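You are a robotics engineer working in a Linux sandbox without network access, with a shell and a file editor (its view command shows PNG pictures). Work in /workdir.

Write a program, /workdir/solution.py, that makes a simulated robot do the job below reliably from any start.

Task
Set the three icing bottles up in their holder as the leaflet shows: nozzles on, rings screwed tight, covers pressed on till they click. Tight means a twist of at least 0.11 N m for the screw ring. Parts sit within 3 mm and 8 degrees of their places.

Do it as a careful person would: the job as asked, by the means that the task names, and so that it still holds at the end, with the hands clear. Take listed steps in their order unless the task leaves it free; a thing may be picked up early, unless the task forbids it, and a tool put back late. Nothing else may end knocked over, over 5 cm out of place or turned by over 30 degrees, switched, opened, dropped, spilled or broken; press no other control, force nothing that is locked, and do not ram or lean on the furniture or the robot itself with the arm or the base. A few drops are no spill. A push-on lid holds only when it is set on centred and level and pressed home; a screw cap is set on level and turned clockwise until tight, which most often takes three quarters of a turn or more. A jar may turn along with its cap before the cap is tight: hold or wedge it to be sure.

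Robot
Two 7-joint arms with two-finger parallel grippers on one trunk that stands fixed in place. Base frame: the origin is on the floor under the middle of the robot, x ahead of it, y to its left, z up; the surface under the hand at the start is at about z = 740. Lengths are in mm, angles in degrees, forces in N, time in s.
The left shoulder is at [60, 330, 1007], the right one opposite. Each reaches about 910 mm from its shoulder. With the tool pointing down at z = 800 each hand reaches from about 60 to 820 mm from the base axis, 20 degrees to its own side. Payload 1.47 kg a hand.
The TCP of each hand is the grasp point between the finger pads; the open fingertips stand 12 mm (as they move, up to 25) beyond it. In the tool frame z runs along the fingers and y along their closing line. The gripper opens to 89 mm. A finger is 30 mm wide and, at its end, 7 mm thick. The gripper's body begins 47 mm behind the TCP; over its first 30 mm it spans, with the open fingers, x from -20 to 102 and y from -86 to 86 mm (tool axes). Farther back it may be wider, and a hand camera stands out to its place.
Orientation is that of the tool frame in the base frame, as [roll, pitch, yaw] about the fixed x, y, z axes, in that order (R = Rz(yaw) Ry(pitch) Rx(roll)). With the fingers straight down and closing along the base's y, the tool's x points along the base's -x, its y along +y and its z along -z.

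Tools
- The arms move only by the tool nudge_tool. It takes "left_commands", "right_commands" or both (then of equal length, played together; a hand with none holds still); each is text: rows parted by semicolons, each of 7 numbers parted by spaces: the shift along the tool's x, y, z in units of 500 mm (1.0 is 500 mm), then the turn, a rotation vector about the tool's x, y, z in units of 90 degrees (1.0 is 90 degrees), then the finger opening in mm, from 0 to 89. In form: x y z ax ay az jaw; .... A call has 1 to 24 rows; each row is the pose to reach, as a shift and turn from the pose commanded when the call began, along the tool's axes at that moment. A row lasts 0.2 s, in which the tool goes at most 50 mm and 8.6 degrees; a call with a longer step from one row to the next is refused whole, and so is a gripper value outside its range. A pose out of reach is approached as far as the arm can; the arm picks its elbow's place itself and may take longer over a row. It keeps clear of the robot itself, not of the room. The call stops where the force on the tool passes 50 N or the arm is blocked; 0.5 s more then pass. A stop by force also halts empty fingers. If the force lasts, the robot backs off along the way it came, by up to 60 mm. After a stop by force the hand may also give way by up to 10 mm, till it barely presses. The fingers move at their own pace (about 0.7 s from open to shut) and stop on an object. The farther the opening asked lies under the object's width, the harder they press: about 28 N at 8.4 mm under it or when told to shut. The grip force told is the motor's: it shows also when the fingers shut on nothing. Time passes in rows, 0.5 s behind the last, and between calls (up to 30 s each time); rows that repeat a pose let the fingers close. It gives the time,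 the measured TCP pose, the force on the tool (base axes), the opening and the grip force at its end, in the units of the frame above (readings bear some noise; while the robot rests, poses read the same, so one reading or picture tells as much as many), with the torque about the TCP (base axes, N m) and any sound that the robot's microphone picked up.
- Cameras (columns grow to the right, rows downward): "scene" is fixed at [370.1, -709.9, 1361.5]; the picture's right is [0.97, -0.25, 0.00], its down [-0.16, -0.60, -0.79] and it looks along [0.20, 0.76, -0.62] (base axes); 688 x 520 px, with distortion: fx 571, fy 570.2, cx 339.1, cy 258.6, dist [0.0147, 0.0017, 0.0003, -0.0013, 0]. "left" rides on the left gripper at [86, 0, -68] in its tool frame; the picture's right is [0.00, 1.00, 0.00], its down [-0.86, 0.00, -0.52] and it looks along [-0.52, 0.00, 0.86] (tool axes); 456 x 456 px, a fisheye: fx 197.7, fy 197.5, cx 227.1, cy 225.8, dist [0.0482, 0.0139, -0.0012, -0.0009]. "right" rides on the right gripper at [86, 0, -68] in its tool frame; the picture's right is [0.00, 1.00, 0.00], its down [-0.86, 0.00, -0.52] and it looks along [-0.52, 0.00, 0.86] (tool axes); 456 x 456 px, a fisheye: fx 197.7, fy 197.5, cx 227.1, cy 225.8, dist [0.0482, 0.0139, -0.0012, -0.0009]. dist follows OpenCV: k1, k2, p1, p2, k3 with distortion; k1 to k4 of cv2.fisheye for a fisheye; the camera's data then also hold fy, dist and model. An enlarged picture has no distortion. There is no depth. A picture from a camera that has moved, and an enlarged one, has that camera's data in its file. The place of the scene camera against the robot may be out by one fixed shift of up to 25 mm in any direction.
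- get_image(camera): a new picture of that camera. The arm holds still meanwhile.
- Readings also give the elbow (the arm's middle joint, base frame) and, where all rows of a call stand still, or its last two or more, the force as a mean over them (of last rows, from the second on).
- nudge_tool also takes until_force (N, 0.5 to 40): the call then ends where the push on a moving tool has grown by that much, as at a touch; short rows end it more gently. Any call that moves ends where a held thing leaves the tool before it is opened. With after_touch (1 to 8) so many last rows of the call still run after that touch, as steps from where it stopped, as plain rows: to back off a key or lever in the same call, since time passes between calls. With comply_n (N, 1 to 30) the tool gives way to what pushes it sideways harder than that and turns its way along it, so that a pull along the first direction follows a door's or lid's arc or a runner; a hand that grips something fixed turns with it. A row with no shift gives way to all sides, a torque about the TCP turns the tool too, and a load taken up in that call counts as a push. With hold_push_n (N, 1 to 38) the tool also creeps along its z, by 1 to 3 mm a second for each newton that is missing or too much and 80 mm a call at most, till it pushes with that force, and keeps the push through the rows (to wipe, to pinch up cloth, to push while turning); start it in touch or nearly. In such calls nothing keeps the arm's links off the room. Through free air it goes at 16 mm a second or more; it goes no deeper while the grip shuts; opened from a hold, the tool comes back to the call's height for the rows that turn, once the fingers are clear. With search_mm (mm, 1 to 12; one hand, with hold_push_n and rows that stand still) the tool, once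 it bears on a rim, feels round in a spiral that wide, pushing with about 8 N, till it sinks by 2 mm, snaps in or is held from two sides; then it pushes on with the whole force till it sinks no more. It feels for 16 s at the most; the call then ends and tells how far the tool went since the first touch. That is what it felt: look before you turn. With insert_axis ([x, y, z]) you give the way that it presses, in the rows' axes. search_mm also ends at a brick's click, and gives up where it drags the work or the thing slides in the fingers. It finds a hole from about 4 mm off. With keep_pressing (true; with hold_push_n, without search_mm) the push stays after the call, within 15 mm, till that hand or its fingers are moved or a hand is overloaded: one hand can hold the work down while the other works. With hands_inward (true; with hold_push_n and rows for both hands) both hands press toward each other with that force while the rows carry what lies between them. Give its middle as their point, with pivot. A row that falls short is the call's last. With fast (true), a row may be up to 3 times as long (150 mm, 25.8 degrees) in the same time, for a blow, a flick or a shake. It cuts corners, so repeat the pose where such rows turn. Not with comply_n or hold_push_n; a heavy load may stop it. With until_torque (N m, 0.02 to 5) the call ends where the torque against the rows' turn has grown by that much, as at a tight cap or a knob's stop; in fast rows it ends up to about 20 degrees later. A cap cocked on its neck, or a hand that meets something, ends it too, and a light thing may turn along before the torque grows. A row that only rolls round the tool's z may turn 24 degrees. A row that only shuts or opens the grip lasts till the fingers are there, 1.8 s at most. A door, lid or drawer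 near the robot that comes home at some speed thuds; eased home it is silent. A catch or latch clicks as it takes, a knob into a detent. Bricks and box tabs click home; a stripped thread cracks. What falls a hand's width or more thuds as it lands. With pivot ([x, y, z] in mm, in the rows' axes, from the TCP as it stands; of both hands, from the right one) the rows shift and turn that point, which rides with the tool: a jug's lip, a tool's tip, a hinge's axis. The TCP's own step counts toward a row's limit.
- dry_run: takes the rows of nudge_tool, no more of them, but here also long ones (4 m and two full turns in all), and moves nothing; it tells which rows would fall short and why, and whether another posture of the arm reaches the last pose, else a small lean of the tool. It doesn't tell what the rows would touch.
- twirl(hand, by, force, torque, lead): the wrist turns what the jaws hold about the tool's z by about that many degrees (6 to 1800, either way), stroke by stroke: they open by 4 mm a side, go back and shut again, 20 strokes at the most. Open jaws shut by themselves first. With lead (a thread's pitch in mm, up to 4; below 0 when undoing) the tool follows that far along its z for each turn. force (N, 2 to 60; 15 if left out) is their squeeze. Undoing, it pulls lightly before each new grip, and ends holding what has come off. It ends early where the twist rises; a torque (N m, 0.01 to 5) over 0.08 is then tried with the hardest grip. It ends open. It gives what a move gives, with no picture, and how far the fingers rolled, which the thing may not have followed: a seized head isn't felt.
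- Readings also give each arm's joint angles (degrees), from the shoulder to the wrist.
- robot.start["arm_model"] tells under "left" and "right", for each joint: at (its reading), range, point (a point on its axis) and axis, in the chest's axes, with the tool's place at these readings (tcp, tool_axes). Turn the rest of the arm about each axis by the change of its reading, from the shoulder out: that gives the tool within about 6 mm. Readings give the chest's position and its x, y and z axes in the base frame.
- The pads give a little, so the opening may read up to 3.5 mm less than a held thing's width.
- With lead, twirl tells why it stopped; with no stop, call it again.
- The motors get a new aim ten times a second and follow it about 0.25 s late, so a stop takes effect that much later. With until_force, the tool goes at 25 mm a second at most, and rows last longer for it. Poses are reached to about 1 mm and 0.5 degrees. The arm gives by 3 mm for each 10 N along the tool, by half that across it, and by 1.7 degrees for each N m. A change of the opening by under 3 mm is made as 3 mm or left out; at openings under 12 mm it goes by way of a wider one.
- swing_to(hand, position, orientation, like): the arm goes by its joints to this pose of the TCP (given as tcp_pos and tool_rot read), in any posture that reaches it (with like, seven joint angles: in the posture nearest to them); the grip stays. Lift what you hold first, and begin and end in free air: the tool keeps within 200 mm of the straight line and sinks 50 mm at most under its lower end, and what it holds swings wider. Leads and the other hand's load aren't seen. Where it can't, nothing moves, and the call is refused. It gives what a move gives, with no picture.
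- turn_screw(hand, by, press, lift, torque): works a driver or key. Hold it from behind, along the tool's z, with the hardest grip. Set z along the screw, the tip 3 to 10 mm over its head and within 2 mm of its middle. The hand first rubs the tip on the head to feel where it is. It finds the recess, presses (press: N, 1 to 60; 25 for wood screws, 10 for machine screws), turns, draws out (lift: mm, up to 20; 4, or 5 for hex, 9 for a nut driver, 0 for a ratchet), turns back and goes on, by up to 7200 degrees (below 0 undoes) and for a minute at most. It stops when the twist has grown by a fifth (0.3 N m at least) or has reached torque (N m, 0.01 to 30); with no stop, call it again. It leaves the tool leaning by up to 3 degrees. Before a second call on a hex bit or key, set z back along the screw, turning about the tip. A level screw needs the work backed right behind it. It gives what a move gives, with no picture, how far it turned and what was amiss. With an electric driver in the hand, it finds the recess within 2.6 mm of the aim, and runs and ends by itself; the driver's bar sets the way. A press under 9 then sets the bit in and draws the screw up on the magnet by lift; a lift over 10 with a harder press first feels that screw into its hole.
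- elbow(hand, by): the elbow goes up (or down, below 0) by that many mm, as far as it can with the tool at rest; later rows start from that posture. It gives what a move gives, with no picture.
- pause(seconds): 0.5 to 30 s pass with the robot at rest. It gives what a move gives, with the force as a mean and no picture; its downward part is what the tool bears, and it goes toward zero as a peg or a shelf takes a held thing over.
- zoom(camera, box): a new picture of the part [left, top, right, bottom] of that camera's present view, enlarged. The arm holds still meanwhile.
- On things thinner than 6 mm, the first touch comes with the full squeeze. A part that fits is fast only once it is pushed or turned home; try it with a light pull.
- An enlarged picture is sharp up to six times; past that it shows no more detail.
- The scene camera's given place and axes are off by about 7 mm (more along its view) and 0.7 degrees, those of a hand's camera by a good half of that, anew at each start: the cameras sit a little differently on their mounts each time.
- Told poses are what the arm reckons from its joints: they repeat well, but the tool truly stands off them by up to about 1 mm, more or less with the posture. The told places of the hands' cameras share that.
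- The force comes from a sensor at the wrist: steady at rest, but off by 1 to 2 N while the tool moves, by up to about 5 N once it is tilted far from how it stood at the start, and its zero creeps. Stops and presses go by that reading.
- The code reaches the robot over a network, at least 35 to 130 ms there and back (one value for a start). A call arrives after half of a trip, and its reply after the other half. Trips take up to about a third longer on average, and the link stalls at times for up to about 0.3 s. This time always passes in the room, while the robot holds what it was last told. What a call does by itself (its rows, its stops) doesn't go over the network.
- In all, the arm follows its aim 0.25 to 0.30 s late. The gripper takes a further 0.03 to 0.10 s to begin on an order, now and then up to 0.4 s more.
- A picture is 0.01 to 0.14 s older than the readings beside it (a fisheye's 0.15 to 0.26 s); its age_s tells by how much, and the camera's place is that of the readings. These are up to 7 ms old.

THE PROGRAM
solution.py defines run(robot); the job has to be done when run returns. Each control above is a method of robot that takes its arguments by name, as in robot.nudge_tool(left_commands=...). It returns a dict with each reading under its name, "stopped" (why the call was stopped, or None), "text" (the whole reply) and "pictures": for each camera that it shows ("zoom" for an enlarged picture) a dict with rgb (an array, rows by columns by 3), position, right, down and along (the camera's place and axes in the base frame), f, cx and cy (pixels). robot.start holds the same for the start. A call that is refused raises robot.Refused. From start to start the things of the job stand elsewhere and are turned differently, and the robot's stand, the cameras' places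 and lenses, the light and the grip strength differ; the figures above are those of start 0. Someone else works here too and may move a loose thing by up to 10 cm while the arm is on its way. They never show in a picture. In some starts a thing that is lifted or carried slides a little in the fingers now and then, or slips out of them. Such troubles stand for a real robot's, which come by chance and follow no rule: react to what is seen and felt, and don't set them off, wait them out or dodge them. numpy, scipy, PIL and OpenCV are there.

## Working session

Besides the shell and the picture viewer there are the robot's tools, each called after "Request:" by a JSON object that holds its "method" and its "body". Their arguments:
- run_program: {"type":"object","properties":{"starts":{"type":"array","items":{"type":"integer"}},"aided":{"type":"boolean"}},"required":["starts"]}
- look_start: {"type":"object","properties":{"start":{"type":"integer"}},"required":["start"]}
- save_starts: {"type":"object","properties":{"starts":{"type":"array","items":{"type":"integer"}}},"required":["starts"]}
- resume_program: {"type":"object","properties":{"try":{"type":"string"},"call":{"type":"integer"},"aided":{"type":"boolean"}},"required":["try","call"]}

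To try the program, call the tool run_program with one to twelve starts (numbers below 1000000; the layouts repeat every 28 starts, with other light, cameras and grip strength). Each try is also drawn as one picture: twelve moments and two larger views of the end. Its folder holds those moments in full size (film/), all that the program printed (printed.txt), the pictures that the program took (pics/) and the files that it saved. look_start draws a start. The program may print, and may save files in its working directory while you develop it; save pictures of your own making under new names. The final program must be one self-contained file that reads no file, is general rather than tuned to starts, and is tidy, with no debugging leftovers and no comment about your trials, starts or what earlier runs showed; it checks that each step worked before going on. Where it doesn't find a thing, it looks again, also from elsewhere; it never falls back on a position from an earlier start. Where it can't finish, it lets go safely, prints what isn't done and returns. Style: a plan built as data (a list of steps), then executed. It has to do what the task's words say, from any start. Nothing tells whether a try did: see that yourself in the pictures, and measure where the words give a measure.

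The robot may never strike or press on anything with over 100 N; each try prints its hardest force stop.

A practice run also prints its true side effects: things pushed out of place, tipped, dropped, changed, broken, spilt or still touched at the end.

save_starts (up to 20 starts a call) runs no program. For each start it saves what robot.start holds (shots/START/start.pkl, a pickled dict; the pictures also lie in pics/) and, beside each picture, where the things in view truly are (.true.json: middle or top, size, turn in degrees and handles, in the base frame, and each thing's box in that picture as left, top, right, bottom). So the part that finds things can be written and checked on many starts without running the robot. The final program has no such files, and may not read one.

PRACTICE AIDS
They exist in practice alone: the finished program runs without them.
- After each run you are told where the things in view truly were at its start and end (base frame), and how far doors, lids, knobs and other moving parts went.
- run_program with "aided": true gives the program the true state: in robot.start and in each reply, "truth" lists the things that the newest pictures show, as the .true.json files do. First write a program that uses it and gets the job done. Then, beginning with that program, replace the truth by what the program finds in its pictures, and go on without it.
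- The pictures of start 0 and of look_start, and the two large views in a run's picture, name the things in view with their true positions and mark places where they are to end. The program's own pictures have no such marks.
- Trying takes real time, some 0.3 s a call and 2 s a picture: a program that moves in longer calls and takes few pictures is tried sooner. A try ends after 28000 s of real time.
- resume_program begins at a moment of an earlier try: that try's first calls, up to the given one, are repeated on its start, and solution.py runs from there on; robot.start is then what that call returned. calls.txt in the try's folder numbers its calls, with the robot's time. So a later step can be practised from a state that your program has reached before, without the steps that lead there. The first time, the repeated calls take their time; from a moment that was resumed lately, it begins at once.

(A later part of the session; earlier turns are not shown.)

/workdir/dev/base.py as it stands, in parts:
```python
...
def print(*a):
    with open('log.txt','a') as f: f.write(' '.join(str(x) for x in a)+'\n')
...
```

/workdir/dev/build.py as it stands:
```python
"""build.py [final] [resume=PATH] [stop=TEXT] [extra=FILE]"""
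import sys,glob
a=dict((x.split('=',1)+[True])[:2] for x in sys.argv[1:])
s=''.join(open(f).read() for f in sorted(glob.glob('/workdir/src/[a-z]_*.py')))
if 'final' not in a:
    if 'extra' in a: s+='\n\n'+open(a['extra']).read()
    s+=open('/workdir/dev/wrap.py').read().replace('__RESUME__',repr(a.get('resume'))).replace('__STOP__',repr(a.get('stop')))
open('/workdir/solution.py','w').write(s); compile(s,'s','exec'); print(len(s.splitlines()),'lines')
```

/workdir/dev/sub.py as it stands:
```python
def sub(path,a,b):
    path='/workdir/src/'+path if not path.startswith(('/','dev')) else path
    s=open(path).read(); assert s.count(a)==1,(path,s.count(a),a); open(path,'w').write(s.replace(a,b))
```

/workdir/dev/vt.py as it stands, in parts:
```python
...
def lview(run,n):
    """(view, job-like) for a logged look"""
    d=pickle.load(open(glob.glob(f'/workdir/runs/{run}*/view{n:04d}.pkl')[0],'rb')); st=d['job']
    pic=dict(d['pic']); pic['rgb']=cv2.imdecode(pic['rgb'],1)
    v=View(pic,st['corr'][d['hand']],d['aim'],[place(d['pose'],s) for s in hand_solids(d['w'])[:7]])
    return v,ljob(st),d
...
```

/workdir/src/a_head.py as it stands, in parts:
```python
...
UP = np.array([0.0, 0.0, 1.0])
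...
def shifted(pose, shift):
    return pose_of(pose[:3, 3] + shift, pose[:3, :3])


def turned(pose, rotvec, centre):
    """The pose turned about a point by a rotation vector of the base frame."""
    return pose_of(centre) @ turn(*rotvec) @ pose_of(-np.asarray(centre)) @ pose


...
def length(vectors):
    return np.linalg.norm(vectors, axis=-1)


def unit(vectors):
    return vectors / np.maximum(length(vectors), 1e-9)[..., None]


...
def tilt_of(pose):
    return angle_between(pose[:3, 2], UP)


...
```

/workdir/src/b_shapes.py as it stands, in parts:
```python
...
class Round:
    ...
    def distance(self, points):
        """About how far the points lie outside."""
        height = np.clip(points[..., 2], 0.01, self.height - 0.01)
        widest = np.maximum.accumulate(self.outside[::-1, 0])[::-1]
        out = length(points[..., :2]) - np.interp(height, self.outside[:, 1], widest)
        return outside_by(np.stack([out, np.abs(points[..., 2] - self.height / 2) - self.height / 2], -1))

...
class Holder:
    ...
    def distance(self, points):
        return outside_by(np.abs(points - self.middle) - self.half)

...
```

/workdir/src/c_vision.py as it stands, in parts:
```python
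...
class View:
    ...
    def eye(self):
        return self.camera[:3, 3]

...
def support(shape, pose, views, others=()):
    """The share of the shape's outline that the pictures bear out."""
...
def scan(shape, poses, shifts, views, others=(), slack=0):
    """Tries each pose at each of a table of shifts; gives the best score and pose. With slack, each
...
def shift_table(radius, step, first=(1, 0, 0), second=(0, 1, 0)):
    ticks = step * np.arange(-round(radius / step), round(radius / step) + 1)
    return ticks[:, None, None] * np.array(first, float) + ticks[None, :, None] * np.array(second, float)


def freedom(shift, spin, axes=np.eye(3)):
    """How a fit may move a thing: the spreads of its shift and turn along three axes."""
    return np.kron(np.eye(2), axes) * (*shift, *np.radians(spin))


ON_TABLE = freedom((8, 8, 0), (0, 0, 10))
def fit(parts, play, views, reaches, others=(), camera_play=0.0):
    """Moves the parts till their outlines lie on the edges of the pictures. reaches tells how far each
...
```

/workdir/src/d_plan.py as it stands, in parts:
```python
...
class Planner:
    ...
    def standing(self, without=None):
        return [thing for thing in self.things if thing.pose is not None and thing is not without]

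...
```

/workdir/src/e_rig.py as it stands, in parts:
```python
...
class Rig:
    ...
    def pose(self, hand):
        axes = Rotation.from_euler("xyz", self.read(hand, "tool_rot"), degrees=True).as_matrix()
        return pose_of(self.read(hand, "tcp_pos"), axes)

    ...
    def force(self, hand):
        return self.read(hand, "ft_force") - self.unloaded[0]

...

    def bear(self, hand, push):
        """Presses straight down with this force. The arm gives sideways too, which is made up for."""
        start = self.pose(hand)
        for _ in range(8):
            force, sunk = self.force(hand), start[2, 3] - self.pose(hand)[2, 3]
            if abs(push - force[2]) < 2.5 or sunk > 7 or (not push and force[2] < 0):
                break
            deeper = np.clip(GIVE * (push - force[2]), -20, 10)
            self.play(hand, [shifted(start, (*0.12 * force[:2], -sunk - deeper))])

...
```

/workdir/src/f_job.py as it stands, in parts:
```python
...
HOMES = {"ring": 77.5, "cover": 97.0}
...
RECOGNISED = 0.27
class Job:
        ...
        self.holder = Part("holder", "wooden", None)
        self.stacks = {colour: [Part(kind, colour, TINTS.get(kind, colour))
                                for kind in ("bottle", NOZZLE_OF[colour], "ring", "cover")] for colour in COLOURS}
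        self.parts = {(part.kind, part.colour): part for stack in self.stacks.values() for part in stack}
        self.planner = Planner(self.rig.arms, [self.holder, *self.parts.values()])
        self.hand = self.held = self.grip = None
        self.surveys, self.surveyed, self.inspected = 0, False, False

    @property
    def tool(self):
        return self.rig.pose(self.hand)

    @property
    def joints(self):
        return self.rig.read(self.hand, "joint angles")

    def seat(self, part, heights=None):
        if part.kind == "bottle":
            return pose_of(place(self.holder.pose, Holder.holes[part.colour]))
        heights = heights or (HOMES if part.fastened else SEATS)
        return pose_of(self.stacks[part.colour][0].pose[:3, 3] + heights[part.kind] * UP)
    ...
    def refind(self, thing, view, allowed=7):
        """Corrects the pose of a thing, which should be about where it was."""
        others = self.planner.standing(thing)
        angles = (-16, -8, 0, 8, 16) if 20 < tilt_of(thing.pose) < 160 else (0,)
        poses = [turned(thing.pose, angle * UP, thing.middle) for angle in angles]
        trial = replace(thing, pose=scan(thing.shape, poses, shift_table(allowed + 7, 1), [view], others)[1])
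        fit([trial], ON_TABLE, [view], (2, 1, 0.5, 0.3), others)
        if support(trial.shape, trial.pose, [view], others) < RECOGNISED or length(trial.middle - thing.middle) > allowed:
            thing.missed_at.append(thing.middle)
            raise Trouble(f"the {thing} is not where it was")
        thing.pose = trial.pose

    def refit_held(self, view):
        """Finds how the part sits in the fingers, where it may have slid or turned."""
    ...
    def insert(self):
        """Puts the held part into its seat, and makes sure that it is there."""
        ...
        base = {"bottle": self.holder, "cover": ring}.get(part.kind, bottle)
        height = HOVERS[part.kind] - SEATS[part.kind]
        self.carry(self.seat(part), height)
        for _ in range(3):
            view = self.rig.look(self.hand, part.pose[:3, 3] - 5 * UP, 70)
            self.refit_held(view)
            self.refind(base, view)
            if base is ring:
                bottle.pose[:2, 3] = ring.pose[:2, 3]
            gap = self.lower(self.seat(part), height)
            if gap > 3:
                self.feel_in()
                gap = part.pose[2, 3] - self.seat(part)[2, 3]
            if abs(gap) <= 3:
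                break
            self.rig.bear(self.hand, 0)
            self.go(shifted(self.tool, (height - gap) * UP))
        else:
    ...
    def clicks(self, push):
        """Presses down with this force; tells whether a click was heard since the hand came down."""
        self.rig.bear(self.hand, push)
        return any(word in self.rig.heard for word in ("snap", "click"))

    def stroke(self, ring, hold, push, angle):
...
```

View /tmp/m.png

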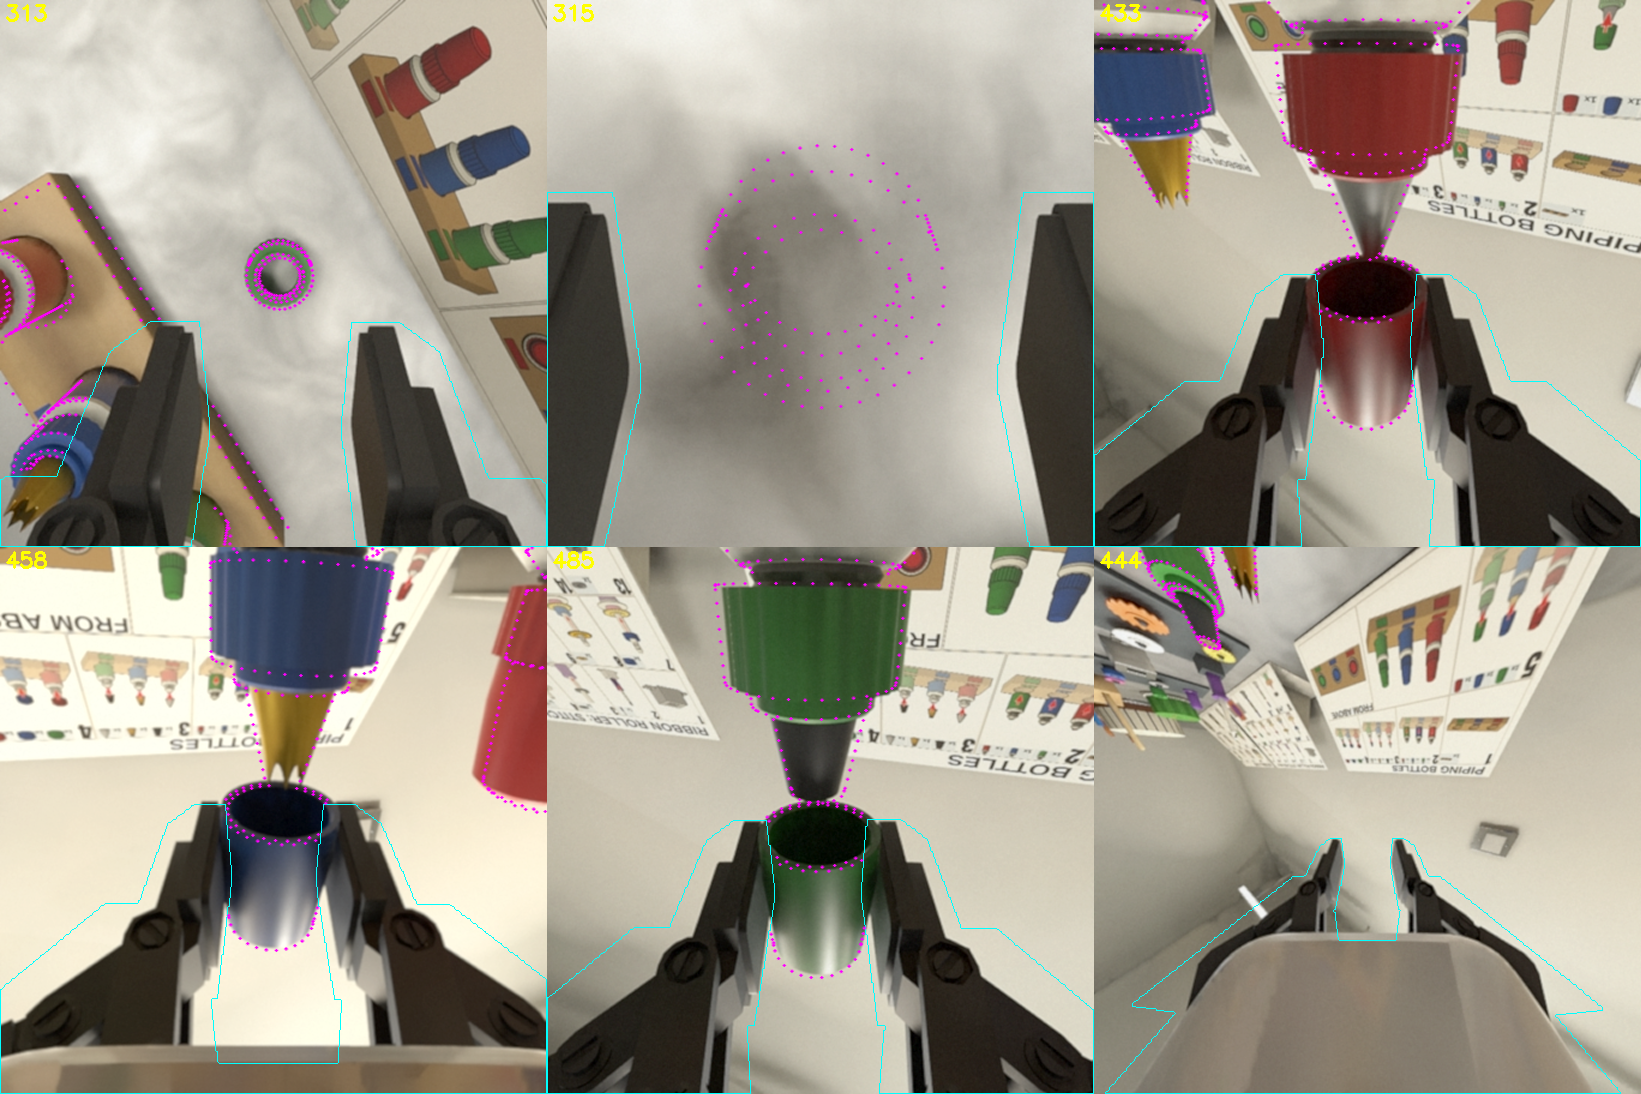

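```bash
cd /workdir && cat dev/sub.py && python3 - <<'EOF'
import sys; sys.path.insert(0,'dev')
from sub import sub
f='src/f_job.py'
sub(f,'''        """Corrects the pose of a thing, which should be about where it was."""
        others = self.planner.standing(thing)
        angles = (-16, -8, 0, 8, 16) if 20 < tilt_of(thing.pose) < 160 else (0,)
        poses = [turned(thing.pose, angle * UP, thing.middle) for angle in angles]
        trial = replace(thing, pose=scan(thing.shape, poses, shift_table(allowed + 7, 1), [view], others)[1])
        fit([trial], ON_TABLE, [view], (2, 1, 0.5, 0.3), others)
        if support(trial.shape, trial.pose, [view], others) < RECOGNISED or length(trial.middle - thing.middle) > allowed:
''','''        """Corrects the pose of a thing, which should be about where it was. A view from the side
        tells its height rather than its distance."""
        others, ray = self.planner.standing(thing), unit(thing.middle - view.eye)
        axes, play = np.eye(3), ON_TABLE
        if thing.mounted and ray[2] > -0.5:
            sideways = unit(np.cross(ray, UP))
            axes = np.column_stack([sideways, UP, np.cross(sideways, UP)])
            play = freedom((8, 8, 0.05), (0, 0, 0), axes)
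        angles = (-16, -8, 0, 8, 16) if 20 < tilt_of(thing.pose) < 160 else (0,)
        poses = [turned(thing.pose, angle * UP, thing.middle) for angle in angles]
        shifts = shift_table(allowed + 7, 1, *axes.T[:2])
        trial = replace(thing, pose=scan(thing.shape, poses, shifts, [view], others)[1])
        fit([trial], play, [view], (2, 1, 0.5, 0.3), others)
        moved = length(trial.middle - thing.middle)
        if moved > allowed or support(trial.shape, trial.pose, [view], others) < RECOGNISED:
''')
sub(f,'''                bottle.pose[:2, 3] = ring.pose[:2, 3]
''','''                bottle.pose = shifted(ring.pose, -HOMES["ring"] * UP)
''')
sub(f,'''        """Presses down with this force; tells whether a click was heard since the hand came down."""
        self.rig.bear(self.hand, push)
        return any(word in self.rig.heard for word in ("snap", "click"))
''','''        """Presses down with up to this force; tells whether a click was heard since the hand came down."""
        self.rig.bear(self.hand, push, till_click=True)
        return self.rig.clicked
''')
f='src/e_rig.py'
sub(f,'''    def bear(self, hand, push):''','''    @property
    def clicked(self):
        return "snap" in self.heard or "click" in self.heard

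    def bear(self, hand, push, till_click=False):''')
sub(f,'''            if abs(push - force[2]) < 2.5 or sunk > 7 or (not push and force[2] < 0):
''','''            if abs(push - force[2]) < 2.5 or sunk > 7 or (not push and force[2] < 0) or (till_click and self.clicked):
''')
EOF
cat > /tmp/t.py <<'EOF'
import sys; sys.path.insert(0,'/workdir/dev')
from vt import *
for n,c,true in ((433,'red',(648,1)),(458,'blue',(649,-85)),(485,'green',(649,-169))):
    v,job,d=lview('017_start1',n); ring=job.parts['ring',c]; b=ring.pose[:3,3].copy()
    job.refit_held(v); job.refind(ring,v)
    print(n,np.round(b,1),np.round(ring.pose[:3,3],1),true,round(support(ring.shape,ring.pose,[v],job.planner.standing(ring)),2), unit(ring.middle-v.eye).round(2))
EOF
python3 /tmp/t.py; sed -n '/== screw(blue ring)/,/== mount(green/p' runs/017_start1/log.txt | cut -c1-250 | sed -n '1,22p;66,100p'
```

```text
def sub(path,a,b):
    path='/workdir/src/'+path if not path.startswith(('/','dev')) else path
    s=open(path).read(); assert s.count(a)==1,(path,s.count(a),a); open(path,'w').write(s.replace(a,b))
433 [648.5   0.1 823.5] [645.1   2.2 823.5] (648, 1) 0.33 [ 0.85 -0.51  0.12]
458 [647.5 -84.2 823.5] [650.2 -82.5 823.5] (649, -85) 0.33 [0.94 0.33 0.07]
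485 [ 648.7 -169.9  823.5] [ 649.4 -168.9  823.5] (649, -169) 0.49 [ 0.95 -0.28  0.12]
== screw(blue ring) [call 234, t=384]
  -> sweep(blue ring) right cost=5 lean=0 angle=310
  reach(blue ring) 
    #235 387.9 swing r to=[648.6, -84.4, 965.8] like=[23, 35, 0, 69, 0, 76, -157]  p= [648.1, -84.7, 965.3] [-179.9, -0.1, 179.9] F= [-0.1, -0.2, -0.4] T= [0.04, -0.03, 0.01] w= 52.1 0.0 q= [23, 35, 0, 69, 0, 77, -157]  
    #236 389.1 nudge r n=3 d=[-0.6, 0.4, 75.8] a=[-0.1, -0.1, -0.1] j=52  p= [649.2, -83.8, 890.3] [179.8, 0.2, -179.7] F= [0.3, -0.1, -0.5] T= [0.03, 0.02, 0.02] w= 52.1 0.0 q= [22, 37, 1, 78, -1, 65, -157]  
    #237 look r r=43 px=0.19 age=0.231
    -> refind(blue ring) like=0.56 moved=[0.3, 0.4, 0.0] err=[0.8, 0.0, -0.5] ttilt=0
    #238 390.2 nudge r n=1 d=[0.4, -0.2, 0.8] a=[0.2, 0.2, 0.3] j=52  p= [648.2, -84.3, 889.0] [-179.9, -0.2, 179.8] F= [0.2, -0.4, -0.5] T= [0.06, 0.02, 0.03] w= 52.1 0.1 q= [22, 37, 1, 78, -1, 66, -157]  
    #239 392.2 nudge r n=7 d=[-0.7, 0.4, 30.7] a=[-0.1, -0.2, -0.2] j=52 {'until_force': 6} p= [649.8, -84.4, 858.4] [-179.9, -0.2, 179.8] F= [0.3, -0.1, -0.3] T= [0.02, 0.02, 0.02] w= 52.1 0.0 q= [22, 39, 1, 79, -1, 62, -157]  
  -> reach(blue ring) high by 0.1
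  #240 393.5 nudge r n=1 d=[0.0, 0.0, 0.0] a=[0.0, 0.0, 0.0] j=0  p= [649.6, -84.4, 858.7] [179.9, 0.2, 179.8] F= [0.0, -0.1, -0.2] T= [0.07, 0.0, 0.03] w= 37.4 22.4 q= [22, 39, 1, 80, -1, 61, -157]  
  #241 394.4 nudge r n=1 d=[0.1, 0.0, 9.1] a=[-0.0, -0.0, 0.0] j=0  p= [650.5, -83.9, 858.4] [-180.0, 0.4, 179.8] F= [-4.2, -2.1, 11.6] T= [-0.09, 0.24, 0.01] w= 37.4 23.1 q= [22, 39, 1, 80, -1, 61, -157]  
  #242 395.2 nudge r n=1 d=[1.4, -0.7, 1.8] a=[-0.1, 0.2, 0.0] j=0  p= [650.2, -84.0, 858.4] [179.8, 0.7, 179.8] F= [-1.4, -0.4, 12.8] T= [-0.08, 0.16, 0.02] w= 37.4 22.7 q= [22, 39, 1, 80, -1, 60, -157]  
  #243 398.7 nudge r n=14 d=[0.0, 0.0, 0.0] a=[0.0, 0.0, -50.0] j=0 {'until_torque': 0.25} p= [649.7, -83.1, 856.2] [-180.0, 0.3, -129.9] F= [-1.0, 1.6, 11.0] T= [0.03, 0.13, 0.04] w= 37.4 22.8 q= [57, 52, -54, 78, 43, 71, 130]  
  -> twist() 0.013
  #244 399.5 nudge r n=1 d=[-0.1, 0.3, -7.1] a=[0.0, 0.0, -0.0] j=0  p= [648.3, -84.2, 856.3] [-179.9, 0.1, -130.0] F= [1.2, 0.9, 2.2] T= [0.11, -0.04, 0.03] w= 37.4 22.7 q= [58, 52, -54, 78, 43, 71, 131]  
  #245 401.2 nudge r n=1 d=[-1.9, -0.4, -1.7] a=[-0.1, -0.2, -0.1] j=0  p= [649.5, -82.7, 856.3] [179.6, 0.1, -130.0] F= [-0.3, -0.7, 0.0] T= [-0.02, -0.02, 0.02] w= 37.4 22.8 q= [57, 52, -54, 77, 43, 71, 131]  
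  #246 402.5 nudge r n=1 d=[0.0, 0.0, 0.0] a=[0.0, -0.0, -0.0] j=52  p= [649.4, -82.6, 856.2] [179.6, 0.1, -130.0] F= [-0.2, -0.2, -0.6] T= [0.04, -0.05, 0.02] w= 52.1 0.2 q= [57, 52, -53, 77, 43, 71, 131]  
  #247 406.1 nudge r n=14 d=[0.0, 0.0, 0.0] a=[-0.0, -0.0, 50.0] j=52  p= [649.5, -82.4, 856.4] [179.9, -0.1, -179.8] F= [0.1, -0.3, -0.3] T= [0.05, -0.01, 0.02] w= 52.1 0.1 q= [23, 39, 0, 80, 0, 61, -158]  
  #248 407.0 nudge r n=1 d=[-0.3, -2.0, -0.3] a=[0.2, 0.1, 0.4] j=52  p= [649.9, -84.9, 856.2] [179.9, -0.1, 179.5] F= [0.0, -0.3, -0.5] T= [0.04, 0.0, 0.02] w= 52.1 0.1 q= [23, 39, 0, 80, 0, 61, -157]  
  #249 408.6 nudge r n=1 d=[0.0, 0.0, 0.0] a=[-0.0, 0.0, 0.0] j=0  p= [650.0, -84.6, 856.4] [179.9, -0.1, 179.6] F= [0.1, -0.1, -0.4] T= [0.01, 0.01, 0.01] w= 38.1 22.5 q= [23, 39, 0, 80, 0, 61, -157]  
  #250 409.4 nudge r n=1 d=[-0.0, 0.0, 9.2] a=[0.0, -0.0, -0.0] j=0  p= [651.2, -83.6, 856.2] [179.9, 0.2, 179.6] F= [-3.8, -1.2, 11.2] T= [-0.13, 0.14, 0.01] w= 38.1 23.0 q= [23, 39, 0, 80, 0, 61, -157]  
  #290 474.4 nudge r n=14 d=[0.0, 0.0, -0.0] a=[-0.0, 0.0, -50.0] j=0 {'until_torque': 0.25} p= [650.1, -82.8, 849.8] [179.9, 0.1, -130.0] F= [-2.9, 1.1, 12.7] T= [0.04, 0.13, 0.11] w= 37.4 22.6 q= [59, 55, -57, 77, 46, 72, 129]  
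  -> twist() 0.086
  #291 475.2 nudge r n=1 d=[0.1, 0.4, -8.2] a=[-0.0, 0.0, -0.0] j=0  p= [648.8, -83.7, 849.7] [180.0, 0.1, -130.3] F= [2.0, 1.7, 2.1] T= [0.1, -0.07, 0.03] w= 37.4 22.6 q= [59, 55, -57, 78, 46, 72, 130]  
  #292 476.1 nudge r n=1 d=[-1.9, -0.4, -1.6] a=[-0.1, 0.0, -0.3] j=0  p= [649.3, -83.4, 849.8] [179.8, -0.4, -129.9] F= [-0.3, 0.3, 2.6] T= [0.07, -0.03, -0.02] w= 37.4 22.4 q= [58, 55, -57, 77, 46, 72, 129]  
  #293 477.7 nudge r n=1 d=[-1.0, -0.1, -1.9] a=[0.1, -0.5, 0.1] j=0  p= [649.8, -82.7, 851.4] [179.8, 0.0, -129.9] F= [-0.1, 0.0, -0.7] T= [0.02, 0.02, 0.03] w= 37.4 22.6 q= [58, 55, -57, 77, 46, 72, 129]  
  #294 479.6 nudge r n=1 d=[-0.0, 0.0, 0.0] a=[-0.0, -0.0, 0.0] j=52  p= [650.2, -82.5, 851.4] [179.9, 0.1, -129.9] F= [0.0, -0.4, -0.5] T= [0.05, -0.02, 0.02] w= 52.1 0.0 q= [58, 55, -57, 77, 46, 72, 129]  
  #295 481.1 nudge r n=4 d=[-0.2, 0.2, -114.4] a=[-0.0, 0.0, 0.0] j=52  p= [649.8, -83.2, 965.6] [179.9, 0.1, -129.9] F= [0.6, -0.2, -0.2] T= [0.06, 0.07, 0.02] w= 52.1 0.1 q= [55, 48, -59, 66, 40, 85, 134]  
  -> sweep(blue ring) right cost=8 lean=0 angle=310
  reach(blue ring) 
    #296 488.6 swing r to=[648.8, -84.0, 965.8] like=[23, 35, 0, 69, 0, 76, -157]  p= [649.1, -84.1, 966.3] [179.9, -0.1, -179.8] F= [-0.3, -0.5, -0.6] T= [0.08, -0.06, 0.02] w= 52.1 0.1 q= [22, 35, 0, 68, 0, 77, -158]  
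    #297 489.9 nudge r n=3 d=[0.1, -0.0, 82.2] a=[0.1, -0.1, 0.2] j=34  p= [648.3, -83.5, 883.6] [179.8, 0.1, 179.7] F= [-0.1, -0.1, 0.1] T= [0.03, -0.04, 0.02] w= 33.9 0.1 q= [22, 37, 1, 78, -1, 64, -157]  
    #298 look r r=43 px=0.19 age=0.241
    -> refind(blue ring) like=0.58 moved=[0.4, 0.4, 0.0] err=[0.2, -0.6, -1.1] ttilt=0
    #299 490.9 nudge r n=1 d=[-0.9, -0.1, -0.5] a=[0.2, 0.1, -0.3] j=34  p= [649.4, -84.3, 884.4] [-179.7, 0.3, -179.8] F= [-0.1, -0.1, -0.3] T= [0.02, -0.03, 0.02] w= 33.9 0.0 q= [22, 37, 1, 78, -1, 64, -157]  
    #300 492.4 nudge r n=4 d=[0.3, 0.8, 17.1] a=[-0.3, 0.3, 0.2] j=34 {'until_force': 6} p= [649.4, -83.0, 867.4] [-179.9, -0.3, 179.7] F= [0.2, -0.4, 1.2] T= [0.04, 0.1, 0.02] w= 33.9 0.4 q= [22, 39, 1, 78, -1, 63, -156]  
  -> reach(blue ring) high by 0.1
  #301 493.4 nudge r n=1 d=[-0.0, 0.0, 0.0] a=[-0.0, 0.0, 0.0] j=0  p= [649.2, -83.2, 867.9] [-180.0, -0.2, 179.7] F= [0.9, 0.0, 1.4] T= [0.09, -0.02, 0.01] w= 27.6 22.6 q= [22, 38, 1, 79, -1, 63, -156]  
  #302 494.3 nudge r n=1 d=[-0.2, 0.0, 10.0] a=[0.0, 0.0, -0.0] j=0  p= [650.3, -83.0, 868.1] [-179.9, -0.1, 179.7] F= [-4.8, -2.5, 15.3] T= [-0.08, 0.21, 0.02] w= 27.6 23.0 q= [22, 39, 1, 78, -1, 63, -156]  
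  #303 495.4 nudge r n=1 d=[1.6, -0.5, 8.9] a=[-0.1, 0.1, -0.0] j=0  p= [650.3, -83.1, 868.1] [-180.0, 0.3, 179.7] F= [-7.3, -3.2, 26.1] T= [-0.16, 0.27, 0.02] w= 27.6 23.2 q= [22, 39, 2, 79, -1, 62, -156]  
  #304 496.2 nudge r n=1 d=[2.0, -0.5, 2.2] a=[0.0, 0.5, -0.0] j=0  p= [649.9, -83.2, 868.0] [179.9, 0.4, 179.7] F= [-4.8, -2.7, 27.1] T= [-0.15, 0.17, 0.02] w= 27.6 22.9 q= [22, 38, 2, 79, -1, 62, -156]  
  #305 497.1 nudge r n=1 d=[1.3, -0.3, 1.6] a=[0.1, 0.6, 0.0] j=0  p= [649.6, -83.1, 867.8] [179.9, 0.2, 179.6] F= [-2.5, -2.4, 27.5] T= [-0.13, 0.1, 0.04] w= 27.6 22.6 q= [22, 38, 2, 79, -1, 62, -156]  
  #306 498.3 nudge r n=2 d=[0.0, 0.0, 0.0] a=[-0.0, -0.0, 40.0] j=0 {'until_torque': 0.25} p= [649.6, -83.5, 867.7] [180.0, -0.4, 140.4] F= [-4.0, -2.7, 28.8] T= [-0.19, 0.24, 0.25] w= 27.6 22.7 q= [28, 39, -7, 78, 5, 63, -121]  
  -> twist() 0.229
  #307 499.1 nudge r n=1 d=[0.3, -0.5, -18.0] a=[-0.0, 0.0, 0.0] j=0  p= [647.7, -84.1, 867.9] [179.9, -0.7, 140.0] F= [3.6, 1.1, 4.7] T= [0.14, -0.3, 0.02] w= 27.6 22.6 q= [27, 38, -7, 79, 5, 63, -120]  
  #308 500.0 nudge r n=1 d=[-1.3, 2.1, -3.1] a=[0.1, -0.3, -0.4] j=0  p= [648.1, -84.0, 867.9] [-179.7, -0.7, 140.4] F= [1.1, 0.4, 3.5] T= [0.23, -0.24, 0.0] w= 27.6 23.0 q= [27, 39, -7, 78, 5, 64, -121]  
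  #309 500.8 nudge r n=1 d=[-0.9, 1.5, -2.4] a=[-0.3, -0.3, 0.0] j=0  p= [648.5, -83.6, 867.9] [-179.4, -0.4, 140.5] F= [0.8, 0.4, 0.4] T= [0.25, -0.13, 0.02] w= 27.6 23.0 q= [28, 39, -7, 78, 5, 64, -120]  
  #310 501.9 nudge r n=1 d=[0.0, 0.0, 0.0] a=[-0.0, -0.0, 0.0] j=34  p= [648.4, -83.8, 867.7] [-179.4, -0.5, 140.5] F= [0.1, -0.3, -0.5] T= [0.06, 0.0, 0.03] w= 34.6 0.0 q= [28, 39, -7, 78, 5, 64, -120]  
  #311 503.3 nudge r n=3 d=[0.9, -1.0, -98.4] a=[0.0, 0.0, 0.0] j=34  p= [648.8, -83.7, 966.0] [-179.4, -0.4, 140.5] F= [0.1, -0.3, -0.5] T= [0.05, 0.0, 0.03] w= 34.6 0.1 q= [26, 36, -6, 67, 4, 78, -120]  
== mount(green ring) [call 311, t=503]Traceback (most recent call last):
  File "<stdin>", line 4, in <module>
  File "/workdir/dev/sub.py", line 3, in sub
    s=open(path).read(); assert s.count(a)==1,(path,s.count(a),a); open(path,'w').write(s.replace(a,b))
      ~~~~^^^^^^
FileNotFoundError: [Errno 2] No such file or directory: '/workdir/src/src/f_job.py'
```

```bash
cd /workdir && python3 - <<'EOF'
import sys; sys.path.insert(0,'dev')
from sub import sub
f='f_job.py'
sub(f,'''        """Corrects the pose of a thing, which should be about where it was."""
        others = self.planner.standing(thing)
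        angles = (-16, -8, 0, 8, 16) if 20 < tilt_of(thing.pose) < 160 else (0,)
        poses = [turned(thing.pose, angle * UP, thing.middle) for angle in angles]
        trial = replace(thing, pose=scan(thing.shape, poses, shift_table(allowed + 7, 1), [view], others)[1])
        fit([trial], ON_TABLE, [view], (2, 1, 0.5, 0.3), others)
        if support(trial.shape, trial.pose, [view], others) < RECOGNISED or length(trial.middle - thing.middle) > allowed:
''','''        """Corrects the pose of a thing, which should be about where it was. A view from the side
        tells its height rather than its distance."""
        others, ray = self.planner.standing(thing), unit(thing.middle - view.eye)
        axes, play = np.eye(3), ON_TABLE
        if thing.mounted and ray[2] > -0.5:
            sideways = unit(np.cross(ray, UP))
            axes = np.column_stack([sideways, UP, np.cross(sideways, UP)])
            play = freedom((8, 8, 0), (0, 0, 0), axes)
        angles = (-16, -8, 0, 8, 16) if 20 < tilt_of(thing.pose) < 160 else (0,)
        poses = [turned(thing.pose, angle * UP, thing.middle) for angle in angles]
        shifts = shift_table(allowed + 7, 1, *axes.T[:2])
        trial = replace(thing, pose=scan(thing.shape, poses, shifts, [view], others)[1])
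        fit([trial], play, [view], (2, 1, 0.5, 0.3), others)
        moved = length(trial.middle - thing.middle)
        if moved > allowed or support(trial.shape, trial.pose, [view], others) < RECOGNISED:
''')
sub(f,'''                bottle.pose[:2, 3] = ring.pose[:2, 3]
''','''                bottle.pose = shifted(ring.pose, -HOMES["ring"] * UP)
''')
sub(f,'''        """Presses down with this force; tells whether a click was heard since the hand came down."""
        self.rig.bear(self.hand, push)
        return any(word in self.rig.heard for word in ("snap", "click"))
''','''        """Presses down with up to this force; tells whether a click was heard since the hand came down."""
        self.rig.bear(self.hand, push, till_click=True)
        return self.rig.clicked
''')
f='e_rig.py'
sub(f,'''    def bear(self, hand, push):''','''    @property
    def clicked(self):
        return "snap" in self.heard or "click" in self.heard

    def bear(self, hand, push, till_click=False):''')
sub(f,'''            if abs(push - force[2]) < 2.5 or sunk > 7 or (not push and force[2] < 0):
''','''            if abs(push - force[2]) < 2.5 or sunk > 7 or (not push and force[2] < 0) or (till_click and self.clicked):
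''')
EOF
python3 /tmp/t.py
```

```text
433 [648.5   0.1 823.5] [649.1   1.1 824.7] (648, 1) 0.5 [ 0.86 -0.5   0.13]
458 [647.5 -84.2 823.5] [647.5 -84.2 822. ] (649, -85) 0.54 [0.94 0.33 0.06]
485 [ 648.7 -169.9  823.5] [ 649.  -168.8  823.7] (649, -169) 0.51 [ 0.95 -0.28  0.12]
```

```bash
cd /workdir && python3 dev/build.py
```

```text
1638 lines
```

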